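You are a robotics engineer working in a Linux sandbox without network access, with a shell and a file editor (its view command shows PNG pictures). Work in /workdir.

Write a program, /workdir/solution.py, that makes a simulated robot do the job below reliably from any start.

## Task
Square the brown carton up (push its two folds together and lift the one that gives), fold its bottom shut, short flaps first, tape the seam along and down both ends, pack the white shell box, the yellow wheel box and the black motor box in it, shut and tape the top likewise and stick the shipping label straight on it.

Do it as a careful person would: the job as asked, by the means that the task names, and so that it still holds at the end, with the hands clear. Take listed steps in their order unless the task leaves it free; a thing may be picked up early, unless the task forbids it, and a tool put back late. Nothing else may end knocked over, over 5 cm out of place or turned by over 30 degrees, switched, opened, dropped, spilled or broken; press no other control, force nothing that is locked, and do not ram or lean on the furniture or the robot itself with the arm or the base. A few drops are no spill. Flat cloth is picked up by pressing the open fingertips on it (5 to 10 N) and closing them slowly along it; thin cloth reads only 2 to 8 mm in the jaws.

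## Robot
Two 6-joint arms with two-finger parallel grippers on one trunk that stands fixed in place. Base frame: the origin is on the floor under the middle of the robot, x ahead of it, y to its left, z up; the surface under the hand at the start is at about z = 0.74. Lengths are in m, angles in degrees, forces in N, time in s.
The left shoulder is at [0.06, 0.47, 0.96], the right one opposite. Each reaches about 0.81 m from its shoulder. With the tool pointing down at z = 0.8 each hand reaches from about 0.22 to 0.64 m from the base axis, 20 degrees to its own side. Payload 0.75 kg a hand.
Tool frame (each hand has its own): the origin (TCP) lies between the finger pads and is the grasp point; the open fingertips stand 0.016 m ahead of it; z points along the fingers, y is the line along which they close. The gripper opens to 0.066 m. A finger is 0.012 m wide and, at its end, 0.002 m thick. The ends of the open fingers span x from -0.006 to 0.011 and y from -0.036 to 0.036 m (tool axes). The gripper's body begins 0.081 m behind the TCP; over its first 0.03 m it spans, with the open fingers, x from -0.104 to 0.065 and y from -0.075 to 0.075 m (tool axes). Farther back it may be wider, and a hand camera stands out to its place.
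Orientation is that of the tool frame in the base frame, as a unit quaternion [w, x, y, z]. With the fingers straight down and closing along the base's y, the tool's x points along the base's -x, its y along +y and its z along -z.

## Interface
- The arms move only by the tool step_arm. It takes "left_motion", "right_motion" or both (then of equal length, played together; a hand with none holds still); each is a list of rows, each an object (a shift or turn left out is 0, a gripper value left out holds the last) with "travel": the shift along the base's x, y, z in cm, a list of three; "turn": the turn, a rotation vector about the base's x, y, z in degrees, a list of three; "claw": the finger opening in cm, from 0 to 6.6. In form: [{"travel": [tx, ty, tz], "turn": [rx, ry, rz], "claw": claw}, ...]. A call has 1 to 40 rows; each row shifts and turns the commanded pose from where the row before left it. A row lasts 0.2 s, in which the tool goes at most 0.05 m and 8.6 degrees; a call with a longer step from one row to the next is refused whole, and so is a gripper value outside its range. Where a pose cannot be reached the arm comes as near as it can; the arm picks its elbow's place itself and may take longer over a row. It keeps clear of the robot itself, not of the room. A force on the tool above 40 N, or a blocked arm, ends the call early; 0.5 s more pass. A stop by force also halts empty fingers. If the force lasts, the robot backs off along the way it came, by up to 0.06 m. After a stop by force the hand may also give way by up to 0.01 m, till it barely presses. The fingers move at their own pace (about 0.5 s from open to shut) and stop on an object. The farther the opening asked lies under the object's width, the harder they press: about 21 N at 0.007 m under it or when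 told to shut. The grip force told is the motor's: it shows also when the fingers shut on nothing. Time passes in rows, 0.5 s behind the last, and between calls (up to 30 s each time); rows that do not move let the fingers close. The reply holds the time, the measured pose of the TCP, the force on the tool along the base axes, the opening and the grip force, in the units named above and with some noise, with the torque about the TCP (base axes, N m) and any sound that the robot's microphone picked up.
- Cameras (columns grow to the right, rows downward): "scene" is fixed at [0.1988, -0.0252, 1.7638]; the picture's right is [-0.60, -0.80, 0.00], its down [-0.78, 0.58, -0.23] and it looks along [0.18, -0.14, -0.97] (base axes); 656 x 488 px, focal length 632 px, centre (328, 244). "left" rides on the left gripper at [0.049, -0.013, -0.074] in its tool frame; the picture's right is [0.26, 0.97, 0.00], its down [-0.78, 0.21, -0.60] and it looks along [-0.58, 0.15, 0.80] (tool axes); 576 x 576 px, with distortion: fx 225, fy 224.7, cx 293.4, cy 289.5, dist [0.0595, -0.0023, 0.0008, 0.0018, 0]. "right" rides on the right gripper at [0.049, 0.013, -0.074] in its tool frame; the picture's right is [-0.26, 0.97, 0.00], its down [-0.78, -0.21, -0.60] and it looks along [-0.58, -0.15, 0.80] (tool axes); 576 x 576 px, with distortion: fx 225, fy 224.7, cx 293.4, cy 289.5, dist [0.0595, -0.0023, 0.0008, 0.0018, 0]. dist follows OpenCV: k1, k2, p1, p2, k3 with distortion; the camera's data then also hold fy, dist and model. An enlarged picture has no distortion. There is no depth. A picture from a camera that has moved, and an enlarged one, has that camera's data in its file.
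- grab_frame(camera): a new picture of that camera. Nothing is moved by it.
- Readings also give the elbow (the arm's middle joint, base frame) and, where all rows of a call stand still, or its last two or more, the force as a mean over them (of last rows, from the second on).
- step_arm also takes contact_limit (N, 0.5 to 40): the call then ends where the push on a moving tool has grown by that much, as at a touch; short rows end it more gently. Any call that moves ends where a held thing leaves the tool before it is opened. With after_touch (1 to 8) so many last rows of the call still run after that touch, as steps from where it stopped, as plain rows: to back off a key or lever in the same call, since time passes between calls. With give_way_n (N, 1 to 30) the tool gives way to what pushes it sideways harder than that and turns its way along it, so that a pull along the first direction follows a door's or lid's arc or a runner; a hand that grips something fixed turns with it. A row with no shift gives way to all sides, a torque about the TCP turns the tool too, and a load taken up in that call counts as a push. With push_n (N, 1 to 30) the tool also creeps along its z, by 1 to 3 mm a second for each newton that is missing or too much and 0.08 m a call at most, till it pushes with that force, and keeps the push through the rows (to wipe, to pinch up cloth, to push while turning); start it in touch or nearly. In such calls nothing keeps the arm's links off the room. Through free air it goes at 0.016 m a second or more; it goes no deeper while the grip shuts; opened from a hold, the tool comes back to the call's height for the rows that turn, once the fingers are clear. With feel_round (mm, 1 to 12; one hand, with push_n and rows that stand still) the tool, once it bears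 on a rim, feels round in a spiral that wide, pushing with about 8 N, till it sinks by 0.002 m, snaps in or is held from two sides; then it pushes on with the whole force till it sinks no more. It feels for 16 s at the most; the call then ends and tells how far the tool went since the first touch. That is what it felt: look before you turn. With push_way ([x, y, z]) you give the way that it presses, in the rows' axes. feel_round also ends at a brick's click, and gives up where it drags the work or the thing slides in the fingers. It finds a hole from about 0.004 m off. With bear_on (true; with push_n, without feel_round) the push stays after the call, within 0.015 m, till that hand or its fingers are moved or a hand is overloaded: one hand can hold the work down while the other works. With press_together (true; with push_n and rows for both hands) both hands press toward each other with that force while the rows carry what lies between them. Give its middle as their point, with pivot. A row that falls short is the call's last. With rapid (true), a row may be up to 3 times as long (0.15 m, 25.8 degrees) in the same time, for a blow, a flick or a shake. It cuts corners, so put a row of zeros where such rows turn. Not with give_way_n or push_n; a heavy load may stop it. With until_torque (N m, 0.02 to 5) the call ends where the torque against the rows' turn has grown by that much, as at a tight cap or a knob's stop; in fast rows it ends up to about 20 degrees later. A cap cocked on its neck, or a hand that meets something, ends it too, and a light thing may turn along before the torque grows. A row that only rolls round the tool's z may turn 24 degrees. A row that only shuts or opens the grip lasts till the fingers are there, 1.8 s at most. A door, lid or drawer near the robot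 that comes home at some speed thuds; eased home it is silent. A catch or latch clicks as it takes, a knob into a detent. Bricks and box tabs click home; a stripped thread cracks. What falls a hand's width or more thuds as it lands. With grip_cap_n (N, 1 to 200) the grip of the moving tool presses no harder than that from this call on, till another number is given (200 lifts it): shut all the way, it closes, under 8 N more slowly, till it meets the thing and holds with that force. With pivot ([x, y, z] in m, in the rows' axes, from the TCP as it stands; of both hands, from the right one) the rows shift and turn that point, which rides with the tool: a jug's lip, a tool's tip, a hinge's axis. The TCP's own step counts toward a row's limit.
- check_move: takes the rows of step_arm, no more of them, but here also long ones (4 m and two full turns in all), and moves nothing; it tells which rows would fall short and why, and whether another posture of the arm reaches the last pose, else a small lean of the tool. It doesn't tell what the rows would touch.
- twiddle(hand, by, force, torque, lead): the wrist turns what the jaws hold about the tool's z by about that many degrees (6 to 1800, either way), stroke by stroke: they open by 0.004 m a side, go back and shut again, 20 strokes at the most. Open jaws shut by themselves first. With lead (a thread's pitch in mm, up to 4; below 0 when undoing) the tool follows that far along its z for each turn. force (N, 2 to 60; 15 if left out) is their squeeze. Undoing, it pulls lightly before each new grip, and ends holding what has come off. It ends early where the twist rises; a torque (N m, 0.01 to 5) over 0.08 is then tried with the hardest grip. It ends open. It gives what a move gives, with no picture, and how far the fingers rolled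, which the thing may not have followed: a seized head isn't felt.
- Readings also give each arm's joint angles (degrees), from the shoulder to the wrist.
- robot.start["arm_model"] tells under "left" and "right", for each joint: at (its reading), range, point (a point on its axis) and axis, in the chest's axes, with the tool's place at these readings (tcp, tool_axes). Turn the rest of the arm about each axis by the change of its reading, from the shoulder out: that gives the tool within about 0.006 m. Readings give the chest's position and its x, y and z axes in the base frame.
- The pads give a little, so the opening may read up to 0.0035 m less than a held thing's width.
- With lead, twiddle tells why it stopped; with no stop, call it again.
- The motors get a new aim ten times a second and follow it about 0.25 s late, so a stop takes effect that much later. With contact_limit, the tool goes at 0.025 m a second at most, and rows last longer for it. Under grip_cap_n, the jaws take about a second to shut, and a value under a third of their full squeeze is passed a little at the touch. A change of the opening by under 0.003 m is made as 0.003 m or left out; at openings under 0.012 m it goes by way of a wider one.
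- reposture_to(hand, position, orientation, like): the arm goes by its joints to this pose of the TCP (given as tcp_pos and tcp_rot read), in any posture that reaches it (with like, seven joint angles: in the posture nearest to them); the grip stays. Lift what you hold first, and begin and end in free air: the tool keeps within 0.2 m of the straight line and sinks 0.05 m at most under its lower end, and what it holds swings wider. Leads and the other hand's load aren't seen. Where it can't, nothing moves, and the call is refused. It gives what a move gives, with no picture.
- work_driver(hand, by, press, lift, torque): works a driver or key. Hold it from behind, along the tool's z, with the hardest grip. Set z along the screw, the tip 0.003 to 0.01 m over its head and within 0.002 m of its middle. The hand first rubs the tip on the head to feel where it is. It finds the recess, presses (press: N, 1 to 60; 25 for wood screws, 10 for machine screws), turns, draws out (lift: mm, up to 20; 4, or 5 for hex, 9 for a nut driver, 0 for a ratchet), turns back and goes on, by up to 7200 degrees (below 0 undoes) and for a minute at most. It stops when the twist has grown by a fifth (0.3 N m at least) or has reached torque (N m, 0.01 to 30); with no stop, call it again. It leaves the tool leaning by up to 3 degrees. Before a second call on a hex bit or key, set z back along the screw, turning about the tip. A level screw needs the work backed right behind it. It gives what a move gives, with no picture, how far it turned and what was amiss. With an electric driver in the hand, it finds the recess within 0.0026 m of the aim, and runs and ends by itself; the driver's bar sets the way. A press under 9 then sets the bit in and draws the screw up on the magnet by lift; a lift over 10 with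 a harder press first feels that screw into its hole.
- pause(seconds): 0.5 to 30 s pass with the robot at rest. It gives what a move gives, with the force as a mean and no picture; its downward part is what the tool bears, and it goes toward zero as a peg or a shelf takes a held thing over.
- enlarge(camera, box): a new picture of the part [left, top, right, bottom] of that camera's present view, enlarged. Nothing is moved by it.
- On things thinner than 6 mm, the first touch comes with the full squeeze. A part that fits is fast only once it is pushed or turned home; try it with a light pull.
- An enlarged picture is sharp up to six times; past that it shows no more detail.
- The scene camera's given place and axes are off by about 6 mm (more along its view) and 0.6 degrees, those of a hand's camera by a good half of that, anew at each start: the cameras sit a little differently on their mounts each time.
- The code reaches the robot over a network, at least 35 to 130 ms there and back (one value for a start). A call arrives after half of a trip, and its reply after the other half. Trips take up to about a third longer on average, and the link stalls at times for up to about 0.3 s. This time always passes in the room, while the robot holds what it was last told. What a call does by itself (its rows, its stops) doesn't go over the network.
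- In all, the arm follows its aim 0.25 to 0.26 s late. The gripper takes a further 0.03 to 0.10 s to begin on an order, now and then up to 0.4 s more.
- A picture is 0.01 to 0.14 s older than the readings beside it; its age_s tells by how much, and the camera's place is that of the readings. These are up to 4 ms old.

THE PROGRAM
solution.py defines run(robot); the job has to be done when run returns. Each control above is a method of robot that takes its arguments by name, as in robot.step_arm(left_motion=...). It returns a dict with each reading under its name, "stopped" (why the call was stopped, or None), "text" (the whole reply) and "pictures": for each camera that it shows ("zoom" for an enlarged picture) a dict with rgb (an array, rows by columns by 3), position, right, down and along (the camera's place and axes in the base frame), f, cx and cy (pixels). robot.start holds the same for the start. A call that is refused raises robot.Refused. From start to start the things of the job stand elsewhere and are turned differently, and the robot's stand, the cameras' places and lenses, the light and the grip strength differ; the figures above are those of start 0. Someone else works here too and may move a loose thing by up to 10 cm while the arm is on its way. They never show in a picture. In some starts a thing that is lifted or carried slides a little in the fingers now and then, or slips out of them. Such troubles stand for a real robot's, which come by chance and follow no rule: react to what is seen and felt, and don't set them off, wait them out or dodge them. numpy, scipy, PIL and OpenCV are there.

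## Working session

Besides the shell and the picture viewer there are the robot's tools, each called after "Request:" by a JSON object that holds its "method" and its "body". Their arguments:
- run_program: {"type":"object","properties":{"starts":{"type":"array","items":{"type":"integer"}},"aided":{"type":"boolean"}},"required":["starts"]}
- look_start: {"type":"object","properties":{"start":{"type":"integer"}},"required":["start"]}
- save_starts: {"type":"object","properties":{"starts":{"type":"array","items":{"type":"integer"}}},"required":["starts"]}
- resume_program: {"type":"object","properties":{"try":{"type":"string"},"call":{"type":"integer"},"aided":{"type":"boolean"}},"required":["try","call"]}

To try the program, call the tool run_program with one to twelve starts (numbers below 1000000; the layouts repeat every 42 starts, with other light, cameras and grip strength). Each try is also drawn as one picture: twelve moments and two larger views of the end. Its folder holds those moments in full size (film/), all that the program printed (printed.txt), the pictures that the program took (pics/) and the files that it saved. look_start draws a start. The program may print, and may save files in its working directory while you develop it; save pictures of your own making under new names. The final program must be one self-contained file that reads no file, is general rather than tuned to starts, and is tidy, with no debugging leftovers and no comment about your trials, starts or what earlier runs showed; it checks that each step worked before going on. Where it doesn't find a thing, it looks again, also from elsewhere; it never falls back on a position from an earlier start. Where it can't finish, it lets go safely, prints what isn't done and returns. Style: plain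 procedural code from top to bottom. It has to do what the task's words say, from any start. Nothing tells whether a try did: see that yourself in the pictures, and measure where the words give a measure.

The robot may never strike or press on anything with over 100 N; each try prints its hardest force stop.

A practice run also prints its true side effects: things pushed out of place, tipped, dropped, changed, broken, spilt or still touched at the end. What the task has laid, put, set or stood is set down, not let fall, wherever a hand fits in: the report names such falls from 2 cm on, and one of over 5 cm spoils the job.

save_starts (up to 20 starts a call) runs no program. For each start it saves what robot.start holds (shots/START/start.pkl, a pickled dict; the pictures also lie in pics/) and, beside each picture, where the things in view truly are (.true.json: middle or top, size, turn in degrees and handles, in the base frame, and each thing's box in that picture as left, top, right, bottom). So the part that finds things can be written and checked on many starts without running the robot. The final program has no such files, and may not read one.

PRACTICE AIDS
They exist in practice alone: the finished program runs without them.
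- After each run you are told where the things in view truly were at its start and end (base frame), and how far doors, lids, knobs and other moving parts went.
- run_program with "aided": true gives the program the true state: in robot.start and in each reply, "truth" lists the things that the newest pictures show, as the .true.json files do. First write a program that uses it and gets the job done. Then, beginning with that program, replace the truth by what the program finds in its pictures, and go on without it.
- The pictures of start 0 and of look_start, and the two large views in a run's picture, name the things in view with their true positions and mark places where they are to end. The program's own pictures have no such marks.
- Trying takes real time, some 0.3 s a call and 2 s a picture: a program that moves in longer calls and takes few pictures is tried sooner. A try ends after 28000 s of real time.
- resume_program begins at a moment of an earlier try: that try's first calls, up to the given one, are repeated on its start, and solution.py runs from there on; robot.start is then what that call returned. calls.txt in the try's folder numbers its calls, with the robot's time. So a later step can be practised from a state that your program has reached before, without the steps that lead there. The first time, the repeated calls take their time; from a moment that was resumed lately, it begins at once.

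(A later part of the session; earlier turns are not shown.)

View /workdir/dev/out/a.png

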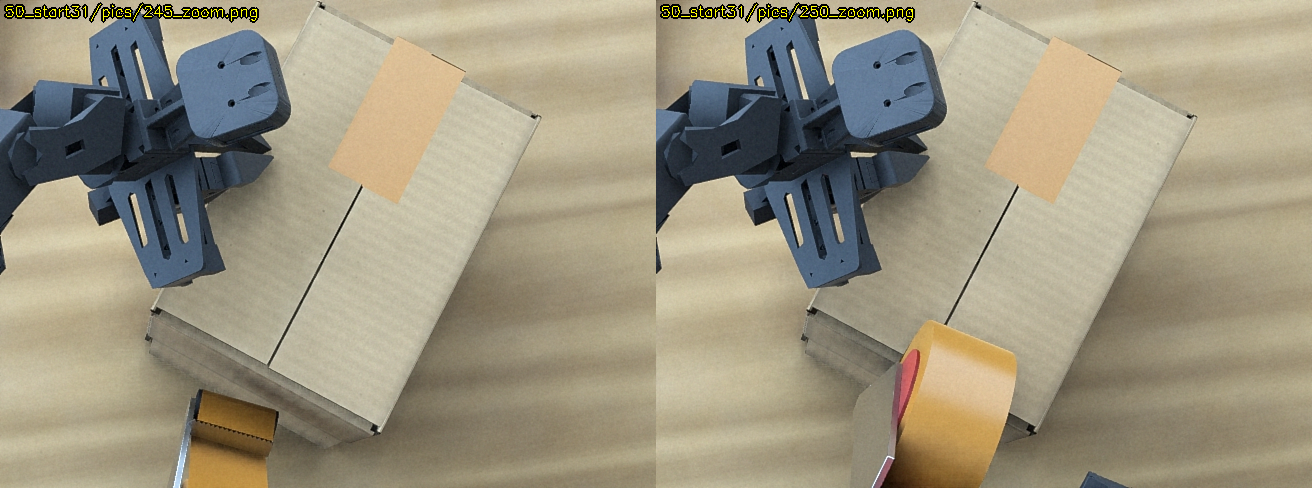

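```bash
cd /workdir; ls; ls dev; wc -l dev/*.py; cat dev/core.py
```

```text
dev
pics
runs
shots
solution.py
start0
close.py
core.py
dbg.py
dry.py
geo.py
gundbg.py
ident.py
ik.py
kin.py
mk.sh
out
sheet.py
t.py
tools.py
v.sh
x.py
   33 dev/close.py
  271 dev/core.py
  160 dev/dbg.py
   34 dev/dry.py
   56 dev/geo.py
   32 dev/gundbg.py
   23 dev/ident.py
    9 dev/ik.py
   39 dev/kin.py
   15 dev/sheet.py
    3 dev/t.py
   30 dev/tools.py
   24 dev/x.py
  729 total
import math
import numpy as np
import cv2
from scipy.spatial.transform import Rotation

HANDS = ("left", "right")
UP = np.array([0.0, 0.0, 1.0])
S = {}  # the robot, its last readings and the poses that it was last told


def unit(v):
    v = np.asarray(v, float)
    return v / np.linalg.norm(v)


def rot(axis, degrees):
    return Rotation.from_rotvec(unit(axis) * math.radians(degrees)).as_matrix()


def rotvec(R):
    return np.degrees(Rotation.from_matrix(R).as_rotvec())


def from_rotvec(v):
    return Rotation.from_rotvec(np.radians(v)).as_matrix()


def tool_axes(z, y):
    """Tool orientation with the fingers along z, closing along y as nearly as may be."""
    z = unit(z)
    y = unit(np.asarray(y, float) - z * np.dot(y, z))
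    return np.column_stack([np.cross(y, z), y, z])


def heading(degrees):
    return np.array([math.cos(math.radians(degrees)), math.sin(math.radians(degrees)), 0.0])


def bearing(v):
    return math.degrees(math.atan2(v[1], v[0]))


def slant(toward, tilt, roll=0.0):
    """Tool orientation that points down, tilted toward a bearing; unrolled, the fingers close level."""
    return rot(UP, toward) @ rot([0, 1, 0], 180 - tilt) @ rot(UP, roll)


DOWN = tool_axes([0, 0, -1], [0, 1, 0])


def note(reply):
    if "left_tcp_pos" in reply:
        S["last"] = reply
    if "truth" in reply:
        S["truth"] = reply["truth"]
    return reply


def pose(hand):
    w, x, y, z = S["last"][hand + "_tcp_rot"]
    return np.array(S["last"][hand + "_tcp_pos"]), Rotation.from_quat([x, y, z, w]).as_matrix()


def force(hand):
    return np.array(S["last"][hand + "_ft_force"])


def opening(hand):
    return S["last"][hand + "_opening"]


def joints(hand):
    return np.array(S["last"][hand + "_joint angles"])


def begin(robot):
    S.clear()
    S["robot"] = robot
    note(robot.start)
    S["aim"] = {h: pose(h) for h in HANDS}
    S["told"] = {h: pose(h) for h in HANDS}
    S["rub"] = {h: np.zeros(6) for h in HANDS}
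    S["trim"] = {h: np.zeros(3) for h in HANDS}
    S["bent"] = {h: None for h in HANDS}


def between(start, end, share):
    return start[0] + (end[0] - start[0]) * share, from_rotvec(rotvec(end[1] @ start[1].T) * share) @ start[1]


def flipped(hand):
    """Whether the wrist is bent upward."""
    return joints(hand)[5] < 0


def command_for(hand, p, R, flip=None):
    """The pose to ask for, so that the arm gets to the wanted one in spite of its friction and sag."""
    p = p + S["trim"][hand]
    q = solve_arm(hand, p, R, flipped(hand) if flip is None else flip)
    if q is None:
        return p, R
    if S["bent"][hand] is not None:
        step = (q - S["bent"][hand] + 180) % 360 - 180
        S["rub"][hand] = np.clip(S["rub"][hand] + step / 0.1, -1, 1)
    S["bent"][hand] = q
    upper, fore = math.cos(math.radians(90 - UPPER_BEND - q[1])), math.cos(math.radians(90 - q[1] - q[2]))
    ahead = R[:, 2] @ heading(q[0] if hand == "right" else -q[0])
    sag = np.array([0, 1.2 * upper + 0.85 * fore + 0.2 * ahead, 0.35 * fore, 0, 0.1 * ahead, 0])
    return arm_pose(hand, q + FRICTION * S["rub"][hand] - sag)


def follow(ways, speed=0.16, spin=36.0, claw=None, **options):
    """Leads the hands through lists of poses (with an opening, if it is to change); tells why it ended early."""
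    hands = list(ways)
    told = {h: [S["told"][h]] for h in hands}
    widths = {h: {0: claw[h]} if h in (claw or {}) else {} for h in hands}
    at = {h: S["aim"][h] for h in hands}
    for places in zip(*ways.values()):
        ends = {h: (np.asarray(place[0], float), place[1]) for h, place in zip(hands, places)}
        widths = {h: {**widths[h], len(told[h]) - 1: place[2]} if len(place) > 2 else widths[h]
                  for h, place in zip(hands, places)}
        n = max(steps(at[h], ends[h], 0.2 * speed, 0.2 * spin) for h in hands)
        for i in range(1, n + 1):
            goal = {h: command_for(h, *between(at[h], ends[h], i / n)) for h in hands}
            parts = max(steps(told[h][-1], goal[h], 0.049, 8.5) for h in hands)
            for h in hands:
                told[h] += [between(told[h][-1], goal[h], j / parts) for j in range(1, parts + 1)]
        at = ends
    rows = {h: [{"travel": [float(v) for v in (q - p) * 100], "turn": [float(v) for v in rotvec(Q @ R.T)]}
                for (p, R), (q, Q) in zip(told[h], told[h][1:])] for h in hands}
    for h in hands:
        for k, width in widths[h].items():
            rows[h][k]["claw"] = float(width) * 100
    for first in range(0, len(rows[hands[0]]), 40):
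        reply = note(S["robot"].step_arm(**{h + "_motion": rows[h][first:first + 40] for h in hands}, **options))
        if reply["stopped"] or "out of reach" in reply["text"]:
            for h in HANDS if reply["stopped"] else hands:
                S["aim"][h] = S["told"][h] = pose(h)
                S["trim"][h] = np.zeros(3)
            return reply["stopped"] or "out of reach"
    for h in hands:
        S["aim"][h], S["told"][h] = at[h], told[h][-1]
    return None


def steps(start, end, length, angle):
    return max(1, math.ceil(np.linalg.norm(end[0] - start[0]) / length - 1e-6),
               math.ceil(np.linalg.norm(rotvec(end[1] @ start[1].T)) / angle - 1e-6))


def go(hand, p=None, R=None, claw=None, **options):
    p = S["aim"][hand][0] if p is None else p
    R = S["aim"][hand][1] if R is None else R
    return follow({hand: [(p, R)]}, claw=None if claw is None else {hand: claw}, **options)


def shift(hand, by, **options):
    return go(hand, S["aim"][hand][0] + np.asarray(by, float), **options)


def grip(hand, width, **options):
    note(S["robot"].step_arm(**{hand + "_motion": [{"claw": width * 100}, {}, {}]}, **options))
    return opening(hand)


def picture(camera):
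    return note(S["robot"].grab_frame(camera=camera))["pictures"][camera]


def project(pic, points):
    d = np.asarray(points, float) - pic["position"]
    depth = np.maximum(d @ pic["along"], 1e-3)
    x, y = d @ pic["right"] / depth, d @ pic["down"] / depth
    if "dist" in pic:
        k1, k2, p1, p2, k3 = pic["dist"]
        r2 = np.minimum(x * x + y * y, 8.0)
        s = 1 + r2 * (k1 + r2 * (k2 + r2 * k3))
        x, y = (x * s + 2 * p1 * x * y + p2 * (r2 + 2 * x * x), y * s + p1 * (r2 + 2 * y * y) + 2 * p2 * x * y)
    return np.stack([pic["cx"] + pic["f"] * x, pic["cy"] + pic.get("fy", pic["f"]) * y], -1)


def rays(pic, pixels):
    pixels = np.asarray(pixels, float)
    u = (pixels[..., 0] - pic["cx"]) / pic["f"]
    v = (pixels[..., 1] - pic["cy"]) / pic.get("fy", pic["f"])
    x, y = u, v
    if "dist" in pic:
        k1, k2, p1, p2, k3 = pic["dist"]
        for _ in range(12):
            r2 = x * x + y * y
            s = 1 + r2 * (k1 + r2 * (k2 + r2 * k3))
            x, y = ((u - 2 * p1 * x * y - p2 * (r2 + 2 * x * x)) / s, (v - p1 * (r2 + 2 * y * y) - 2 * p2 * x * y) / s)
    return x[..., None] * pic["right"] + y[..., None] * pic["down"] + pic["along"]


def on_level(pic, pixels, z):
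    d = rays(pic, pixels)
    return pic["position"] + d * ((z - pic["position"][2]) / d[..., 2])[..., None]


def miss(hand):
    """How far the hand stands from where it is wanted."""
    return pose(hand)[0] - S["aim"][hand][0]


def settle(*hands, tolerance=0.0015, tries=2):
    """In free air: trims the commands till the hands really stand where they are wanted."""
    for _ in range(tries):
        off = [h for h in hands if np.linalg.norm(miss(h)) > tolerance]
        for h in off:
            S["trim"][h] = np.clip(S["trim"][h] - 0.9 * miss(h), -0.025, 0.025)
        if not off or follow({h: [S["aim"][h]] for h in off}):
            return


def reach(hand, p, R=None, **options):
    stopped = go(hand, p, R, **options)
    if not stopped:
        settle(hand)
    return stopped


def claws(**widths):
    rows = {h + "_motion": [{"claw": w * 100}, {}, {}] for h, w in widths.items()}
    note(S["robot"].step_arm(**rows))


def swing_way(hand, start, end, parts=8):
    """A straight way between two poses on which the wrist turns the way round that its joints allow."""
    q0, q1 = solve_arm(hand, *start, flipped(hand)), solve_arm(hand, *end, flipped(hand))
    if q0 is None or q1 is None:
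        return [between(start, end, (i + 1) / parts) for i in range(parts)]
    shares = np.arange(1, parts + 1) / parts
    return [(start[0] + (end[0] - start[0]) * s, arm_pose(hand, q0 + (q1 - q0) * s)[1]) for s in shares]


def swing(goals, **options):
    """Takes the hands through free air to these poses."""
    claw = {h: goal[2] for h, goal in goals.items() if len(goal) > 2}
    stopped = follow({h: swing_way(h, S["aim"][h], goal[:2]) for h, goal in goals.items()}, claw=claw, **options)
    if not stopped:
        settle(*goals)
    return stopped


def lead(ways, gain=0.8, **options):
    """Like follow, against a load: after each pose the commands are trimmed by what the hands fell short."""
    for places in zip(*ways.values()):
        stopped = follow({h: [place] for h, place in zip(ways, places)}, **options)
        if stopped:
            return stopped
        for h in ways:
            S["trim"][h] = np.clip(S["trim"][h] - gain * miss(h), -0.035, 0.035)
    return None


def untrim(*hands):
    for h in hands:
        S["trim"][h] = np.zeros(3)


def reposture(hand, p, R, flip=False):
    """Moves an arm by its joints, also to the other side of the wrist's dead centre."""
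    untrim(hand)
    told = command_for(hand, np.asarray(p, float), R, flip)
    x, y, z, w = Rotation.from_matrix(told[1]).as_quat()
    like = np.insert(solve_arm(hand, *told, flip), 2, 0.0)
    reply = note(S["robot"].reposture_to(hand=hand, position=[float(v) for v in told[0]],
                                         orientation=[float(v) for v in (w, x, y, z)], like=[float(v) for v in like]))
    S["aim"][hand], S["told"][hand] = (np.asarray(p, float), R), told
    return reply["stopped"]
```

```bash
cd /workdir; cat dev/kin.py dev/close.py dev/dbg.py dev/gundbg.py dev/x.py
```

```text
SHOULDER = {"left": np.array([0.06, 0.47, 0.96]), "right": np.array([0.06, -0.47, 0.96])}
UPPER_ARM, UPPER_BEND, FOREARM, HAND_LENGTH = 0.3059, 11.15, 0.3, 0.1997
FRICTION = np.array([0.18, 0.8, 0.45, 0.21, 0.28, 0.2])  # degrees by which each joint trails its command
RANGES = np.array([[-175, 175], [-104, 70], [2, 178], [-175, 175], [-105, 126], [-175, 175]], float)


def solve_arm(hand, p, R, flip=False):
    """The six joint angles for a tool pose, or None where the wrist is out of reach."""
    side = 1 if hand == "right" else -1
    d = np.asarray(p) - HAND_LENGTH * R[:, 2] - SHOULDER[hand]
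    span = np.linalg.norm(d)
    if not 0.05 < span < UPPER_ARM + FOREARM - 1e-4:
        return None
    pan = math.degrees(math.atan2(d[1], d[0]))
    rise = math.degrees(math.asin(d[2] / span))
    upper = rise + math.degrees(math.acos((UPPER_ARM ** 2 + span ** 2 - FOREARM ** 2) / (2 * UPPER_ARM * span)))
    fore = rise - math.degrees(math.acos((FOREARM ** 2 + span ** 2 - UPPER_ARM ** 2) / (2 * FOREARM * span)))
    lean = 90 - UPPER_BEND - upper
    M = (rot(UP, pan) @ rot([0, 1, 0], -fore)).T @ R
    bend = math.degrees(math.acos(np.clip(M[0, 2], -1, 1)))
    roll = math.degrees(math.atan2(M[1, 2], -M[2, 2]))
    if flip:
        bend, roll = -bend, roll - math.copysign(180, roll)
    N = (rot([1, 0, 0], roll) @ rot([0, 1, 0], bend)).T @ M
    twist = math.degrees(math.atan2(N[2, 1], N[1, 1]))
    return np.array([side * pan, lean, 90 - fore - lean, side * roll, bend, side * twist])


def arm_pose(hand, q):
    side = 1 if hand == "right" else -1
    pan = side * q[0]
    upper, fore = math.radians(90 - UPPER_BEND - q[1]), math.radians(90 - q[1] - q[2])
    out = UPPER_ARM * math.cos(upper) + FOREARM * math.cos(fore)
    up = UPPER_ARM * math.sin(upper) + FOREARM * math.sin(fore)
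    R = (rot(UP, pan) @ rot([0, 1, 0], -math.degrees(fore)) @ rot([1, 0, 0], side * q[3]) @ rot([0, 1, 0], q[4])
         @ rot([1, 0, 0], side * q[5]) @ rot([0, 1, 0], 90))
    return SHOULDER[hand] + out * heading(pan) + up * UP + HAND_LENGTH * R[:, 2], R


def fingertip(tip, R, side, width):
    """The tool pose that puts the tip of the finger on the given side at a point."""
    outward = R[:, 1] * np.sign(R[:, 1] @ side)
    return np.asarray(tip) - 0.016 * R[:, 2] - (width / 2 + 0.001) * outward, R, width


def leaning(out, tilt, camera):
    """Fingers one behind the other along out, the hand leaning outward, its camera on the given side."""
    z = -out * math.sin(math.radians(tilt)) - UP * math.cos(math.radians(tilt))
    R = tool_axes(z, out)
    return R if R[:, 0] @ camera > 0 else tool_axes(z, -out)


def flap_way(hinge, out, R, width, angles, radius=0.054, lead=0.008):
    """Poses in which the outer finger's pad folds a flap in by these angles."""
    way = []
    for angle in angles:
        s, c = math.sin(math.radians(angle)), math.cos(math.radians(angle))
        depth = lead * np.clip(angle / 25, 0, 1) - 0.002
        way.append(fingertip(hinge + radius * (UP * c - out * s) - depth * (UP * s + out * c), R, out, width))
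    return way


def lifted(place, by):
    return (place[0] + by, *place[1:])


def straddle(rim, along, side, reach, inset, roll, width, height, tilt=48):
    """Left hand from the near end: one fingertip on the short flap, the other outside the long flap on that side."""
    R = slant(bearing(along), tilt, roll * np.sign(np.cross(UP, along) @ side))
    return fingertip(rim + (reach - 0.108) * along + (0.072 - inset) * side + height * UP, R, -UP, width)

np.set_printoptions(precision=3, suppress=True, linewidth=200)
CAM_IN_TOOL = {"left": (np.array([0.049, -0.013, -0.074]), np.array([[0.26, 0.97, 0], [-0.78, 0.21, -0.6], [-0.58, 0.15, 0.8]])),
               "right": (np.array([0.049, 0.013, -0.074]), np.array([[-0.26, 0.97, 0], [-0.78, -0.21, -0.6], [-0.58, -0.15, 0.8]]))}


def dbg_cam(camera):
    if camera == "scene":
        if "scene_cam" not in S:
            pics = S["robot"].start.get("pictures", {})
            S["scene_cam"] = pics["scene"] if "scene" in pics else picture("scene")
        return S["scene_cam"], (656, 488)
    p, R = pose(camera)
    c, A = CAM_IN_TOOL[camera]
    return dict(position=p + R @ c, right=R @ A[0], down=R @ A[1], along=R @ A[2], f=225., cx=293., cy=289., dist=[.0595, -.0023, 0, 0, 0]), (576, 576)


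def zoom_at(camera, point, size):
    pic, (w, h) = dbg_cam(camera)
    c = project(pic, point)
    half = size / 2 * pic["f"] / np.dot(np.asarray(point) - pic["position"], pic["along"])
    hx, hy = min(half * w / h, w / 2), min(half, h / 2)
    c = np.clip(c, [hx, hy], [w - hx, h - hy])
    box = [int(c[0] - hx), int(c[1] - hy), int(c[0] + hx), int(c[1] + hy)]
    return note(S["robot"].enlarge(camera=camera, box=box))["pictures"]["zoom"]


def T(name):
    for t in S.get("truth", []):
        if t["name"] == name:
            S.setdefault("seen", {})[name] = t
            return t
    return S.get("seen", {}).get(name)


def show(tag="", hands=HANDS):
    out = "%-14s t=%.1f" % (tag, S["last"]["t"])
    for h in hands:
        p, R = pose(h)
        a, A = S["aim"][h]
        out += " | %s p=%s e=%s r=%s F=%s o=%.4f" % (h[0], p, np.round((p - a) * 1000).astype(int), np.round(rotvec(R @ A.T), 1), np.round(force(h), 1), opening(h))
    print(out, S["last"]["stopped"] or "")


def carton_state(tag=""):
    out = []
    for t in S.get("truth", []):
        n = t["name"]
        if n == "brown carton":
            out.insert(0, "c=%s yaw=%s tilt=%s" % (t["centre"], t["yaw"], t["tilt"]))
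        elif n.startswith("brown carton") and "now" in t:
            w = n.split()[2:]
            out.append("%s=%.1f" % ("".join(x[0] for x in w[:2]) if w[1] != "wall" else w[0][0] + "W", t["now"]))
    print("   ", tag, " ".join(out[:1] + sorted(out[1:])))


def sd(x): return math.sin(math.radians(x))
def cd(x): return math.cos(math.radians(x))
def P(name): return np.array(T("brown carton " + name)["centre"])
def A_(name):
    t = T("brown carton " + name)
    return t["now"] if t else None


import pickle, glob, copy, os, sys
LOG = []


class Counted:
    def __init__(self, robot):
        self._r = robot
        self.start = robot.start
        self.Refused = robot.Refused
        self.n = 0

    def snap(self):
        if "last" in S and "aim" in S:
            keep = {k: v for k, v in S.items() if k not in ("robot", "last", "truth", "scene_cam")}
            LOG.append((self.n, S["last"]["t"], np.r_[S["last"]["left_tcp_pos"], S["last"]["right_tcp_pos"]], pickle.dumps(keep)))

    def __getattr__(self, name):
        f = getattr(self._r, name)
        def call(**kw):
            self.snap()
            r = f(**kw)
            self.n += 1
            text = r.get("text", "") if isinstance(r, dict) else str(r)
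            open("texts.txt", "a").write("--- %d %s\n%s\n" % (self.n, name, text))
            if name not in ("grab_frame", "enlarge", "check_move"):
                odd = [l for l in text.splitlines() if not l.startswith(("t:", "left_", "right_", "chest", "truth", "stops so", "left joints", "right joints"))]
                if odd:
                    print("  !! call", self.n, " / ".join(odd)[:220])
            return r
        return call


def mark(name):
    print("## MARK", name, "call", S["robot"].n, "t=%.1f" % S["last"]["t"])


def run(robot):
    r = Counted(robot)
    begin(r)
    t = robot.start["t"]
    if t > 0.5:
        here = np.r_[robot.start["left_tcp_pos"], robot.start["right_tcp_pos"]]
        best = None
        for f in glob.glob("/workdir/runs/*/aims.pkl"):
            for n, tt, pp, keep in pickle.load(open(f, "rb")):
                d = abs(tt - t) + 100 * np.linalg.norm(pp - here)
                if best is None or d < best[0] - 1e-9 or (d < best[0] + 1e-9 and f == best[3]):
                    best = (d, n, keep, f)
        if best and best[0] < 1.0:
            old = pickle.loads(best[2])
            if "told" not in old:
                old["told"] = old.pop("aim")
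            S.update(old)
            r.n = globals().get("RESUME", best[1])
            print("restored", best[3][14:17], "call", best[1])
        else:
            print("no saved aim")
    try:
        body()
    finally:
        r.snap()
        pickle.dump(LOG, open("aims.pkl", "wb"))
        print("## END call", r.n)


def tube():
    """Standing carton from the truth: middle of the footprint, long-wall direction a, b, wall angle."""
    c = T("brown carton")
    a = rot(UP, c["yaw"])[:, 0]
    b = np.cross(UP, a)
    th = 90.0
    for t in S["truth"]:
        if t["name"].endswith(" wall") and "now" in t:
            th = 180 - t["now"] if "back" in t["name"] else t["now"]
    m = np.array(c["centre"]) + 0.0018 * b + 0.0715 * (a * cd(th) + b * sd(th))
    m[2] = 0.0
    return m, a, b, th


def sync(h,p,R):
    q=solve_arm(h,p,R); q0=joints(h)[[0,1,3,4,5,6]]
    w=Rotation.from_matrix(R).as_quat()
    note(S["robot"].reposture_to(hand=h,position=[float(v) for v in p],orientation=[float(v) for v in (w[3],w[0],w[1],w[2])],like=[float(v) for v in np.insert(q,2,0)]))
    S["aim"][h]=S["told"][h]=(np.array(p),R); S["trim"][h]=np.zeros(3); S["bent"][h]=q; S["rub"][h]=np.sign(q-q0)


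def st(t,hands=HANDS):
    print("%-9s"%t," ".join("%s e=%s F=%s"%(h[0],(miss(h)*1000).round().astype(int),force(h).round().astype(int)) for h in hands),end="")
    c=T("brown carton")
    if c is None: print(); return
    out=["c=%.3f,%.3f,%.3f y=%.0f t=%.0f"%(*c["centre"],c["yaw"],c["tilt"])]
    for n in FLAPS_SHOWN:
        f=T("brown carton "+n)
        if f and "now" in f and f in S["truth"]: out.append("%s=%.0f"%("".join(w[0] for w in n.split()[:2]),f["now"]))
    print(" |"," ".join(out))
FLAPS_SHOWN=["left wall","left bottom flap","right bottom flap","front bottom flap","back bottom flap"]
def gun_lying():
    t=T("red tape gun"); return np.array(t["handles"][0]),heading(t["yaw"])
def gun_truth():
    """roller centre and axes u, v, w from the truth (assumes w about the tool's -z)"""
    t=T("red tape gun"); p,R=pose("right")
    c=np.array(t["centre"]); h=np.array(t["handles"][0])
    d=unit(c-h); w=-R[:,2]; w=unit(w-d*(w@d))
    u=rot(w,-10.7)@d; v=np.cross(w,u)
    return h+0.2354*u-0.033*v, np.column_stack([u,v,w])
def gs(tag):
    t=T("red tape gun"); p,R=pose("right"); r,G=gun_truth(); u=R.T@G[:,0]
    print("%-9s"%tag,"roller",r,"h@tool",(R.T@(np.array(t["handles"][0])-p)*1000).round().astype(int),"pry %.1f piv %.1f"%(math.degrees(math.asin(u[1])),math.degrees(math.asin(u[2]))),
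      "e",(miss("right")*1000).round().astype(int),"F",force("right").round().astype(int),"Tz %.2f"%(R[:,2]@S["last"]["right_torque"]),"o=%.4f"%opening("right"))
GRIP=np.array([0.1884,-0.033,0.009])   # roller in the tool frame is (u, ., w)
def gunpose(rim,X,x,h,phi,y=0.0):
    Y=np.cross(UP,X); u=-(sd(phi)*X+cd(phi)*UP); v=np.cross(-Y,u)
    return rim+x*X+h*UP+y*Y-0.1884*u+0.033*v+0.009*Y,np.column_stack([u,np.cross(Y,u),Y])
def gl(tag):
    t=T("red tape gun"); p,R=pose("right"); r,G=gun_truth(); u=R.T@G[:,0]
    m,X,Y,th=tube(); L=np.column_stack([X,Y,UP]); d=(r-m-S.get("rimz",0.917)*UP)@L
    print("%-8s"%tag,"roll",(d*1000).round().astype(int),"phi %.0f"%math.degrees(math.atan2(-G[:,0]@X,-G[:,0]@UP)),"pry %.1f piv %.1f"%(math.degrees(math.asin(u[1])),math.degrees(math.asin(u[2]))),
      "e",(miss("right")@L*1000).round().astype(int),"F",(force("right")@L).round().astype(int),"Tz %.2f"%(R[:,2]@S["last"]["right_torque"]),"o=%.1f"%(1000*opening("right")),"m=%.3f,%.3f %.0f"%(m[0],m[1],bearing(X)))
def roll_to(rim,X,x,h,phi,normal=None,press=0.0,tag="",**o):
    """truth-servoed roller move; normal = angle of the outward normal from up toward +X"""
    n=np.zeros(3) if normal is None else sd(normal)*X+cd(normal)*UP
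    off=S.setdefault("goff",np.zeros(3)); dphi=S.setdefault("dphi",0.0)
    p,R=gunpose(rim,X,x,h,phi+dphi)
    r=follow({"right":[(p+off-press*n,R)]},**{"speed":0.05,**o})
    c,G=gun_truth(); err=c-(rim+x*X+h*UP); err-=n*(n@err)
    S["goff"]=off-0.7*err
    gl(tag or "%.0f,%.0f"%(1000*x,1000*h))
    return r
RESUME=168
def body():
    picture("scene")
    m,X,Y,th=tube(); rim=m+0.917*UP; brg=bearing(X)
    S["goff"]=np.array([0.01,-0.004,0.03])
    for k in range(2): roll_to(rim,X,0.135,-0.045,58)
    for pr in (0.012,0.018,0.024): roll_to(rim,X,0.124,-0.045,58,90,pr)
    mark("pressed")
    for h,phi in ((-0.03,58),(-0.012,56),(0.002,50)): roll_to(rim,X,0.124,h,phi,90,0.022)
    mark("up"); S["goff"]=S["goff"]-0.004*UP
    for a,phi in ((60,35),(30,15),(0,-5)): roll_to(rim,X,0.112+0.012*sd(a),0.001+0.012*cd(a),phi,a,0.022)
    for x in (0.08,0.03): roll_to(rim,X,x,0.013,-10,0,0.025)
    mark("top")
    RL=slant(brg-50,42); S["trim"]["left"]=np.zeros(3)
    follow({"left":[lifted(S["aim"]["left"],0.025*UP)]}); st("l off")
    tip=rim+0.0*X+0.055*Y+0.003*UP-0.016*RL[:,2]
    follow({"left":[(tip+0.025*UP,RL,0.004),(tip,RL)]}); S["trim"]["left"]=-0.04*UP; follow({"left":[(tip,RL)]}); st("l on")
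    for x in (-0.03,-0.08,-0.11): roll_to(rim,X,x,0.013,-15,0,0.022)
    mark("end")
    for a,phi in ((-30,-35),(-60,-60),(-90,-80)): roll_to(rim,X,-0.11+0.012*sd(a),0.001+0.012*cd(a),phi,a,0.018)
    for h in (-0.025,-0.05): roll_to(rim,X,-0.122,h,-85,-90,0.018)
    mark("down"); zoom_at("scene",rim-0.02*X,0.3)
    for phi in (-65,-50,-40,-30): roll_to(rim,X,-0.122,-0.05,phi,-90,0.01)
    mark("tipped"); zoom_at("scene",rim-0.02*X,0.3)
```

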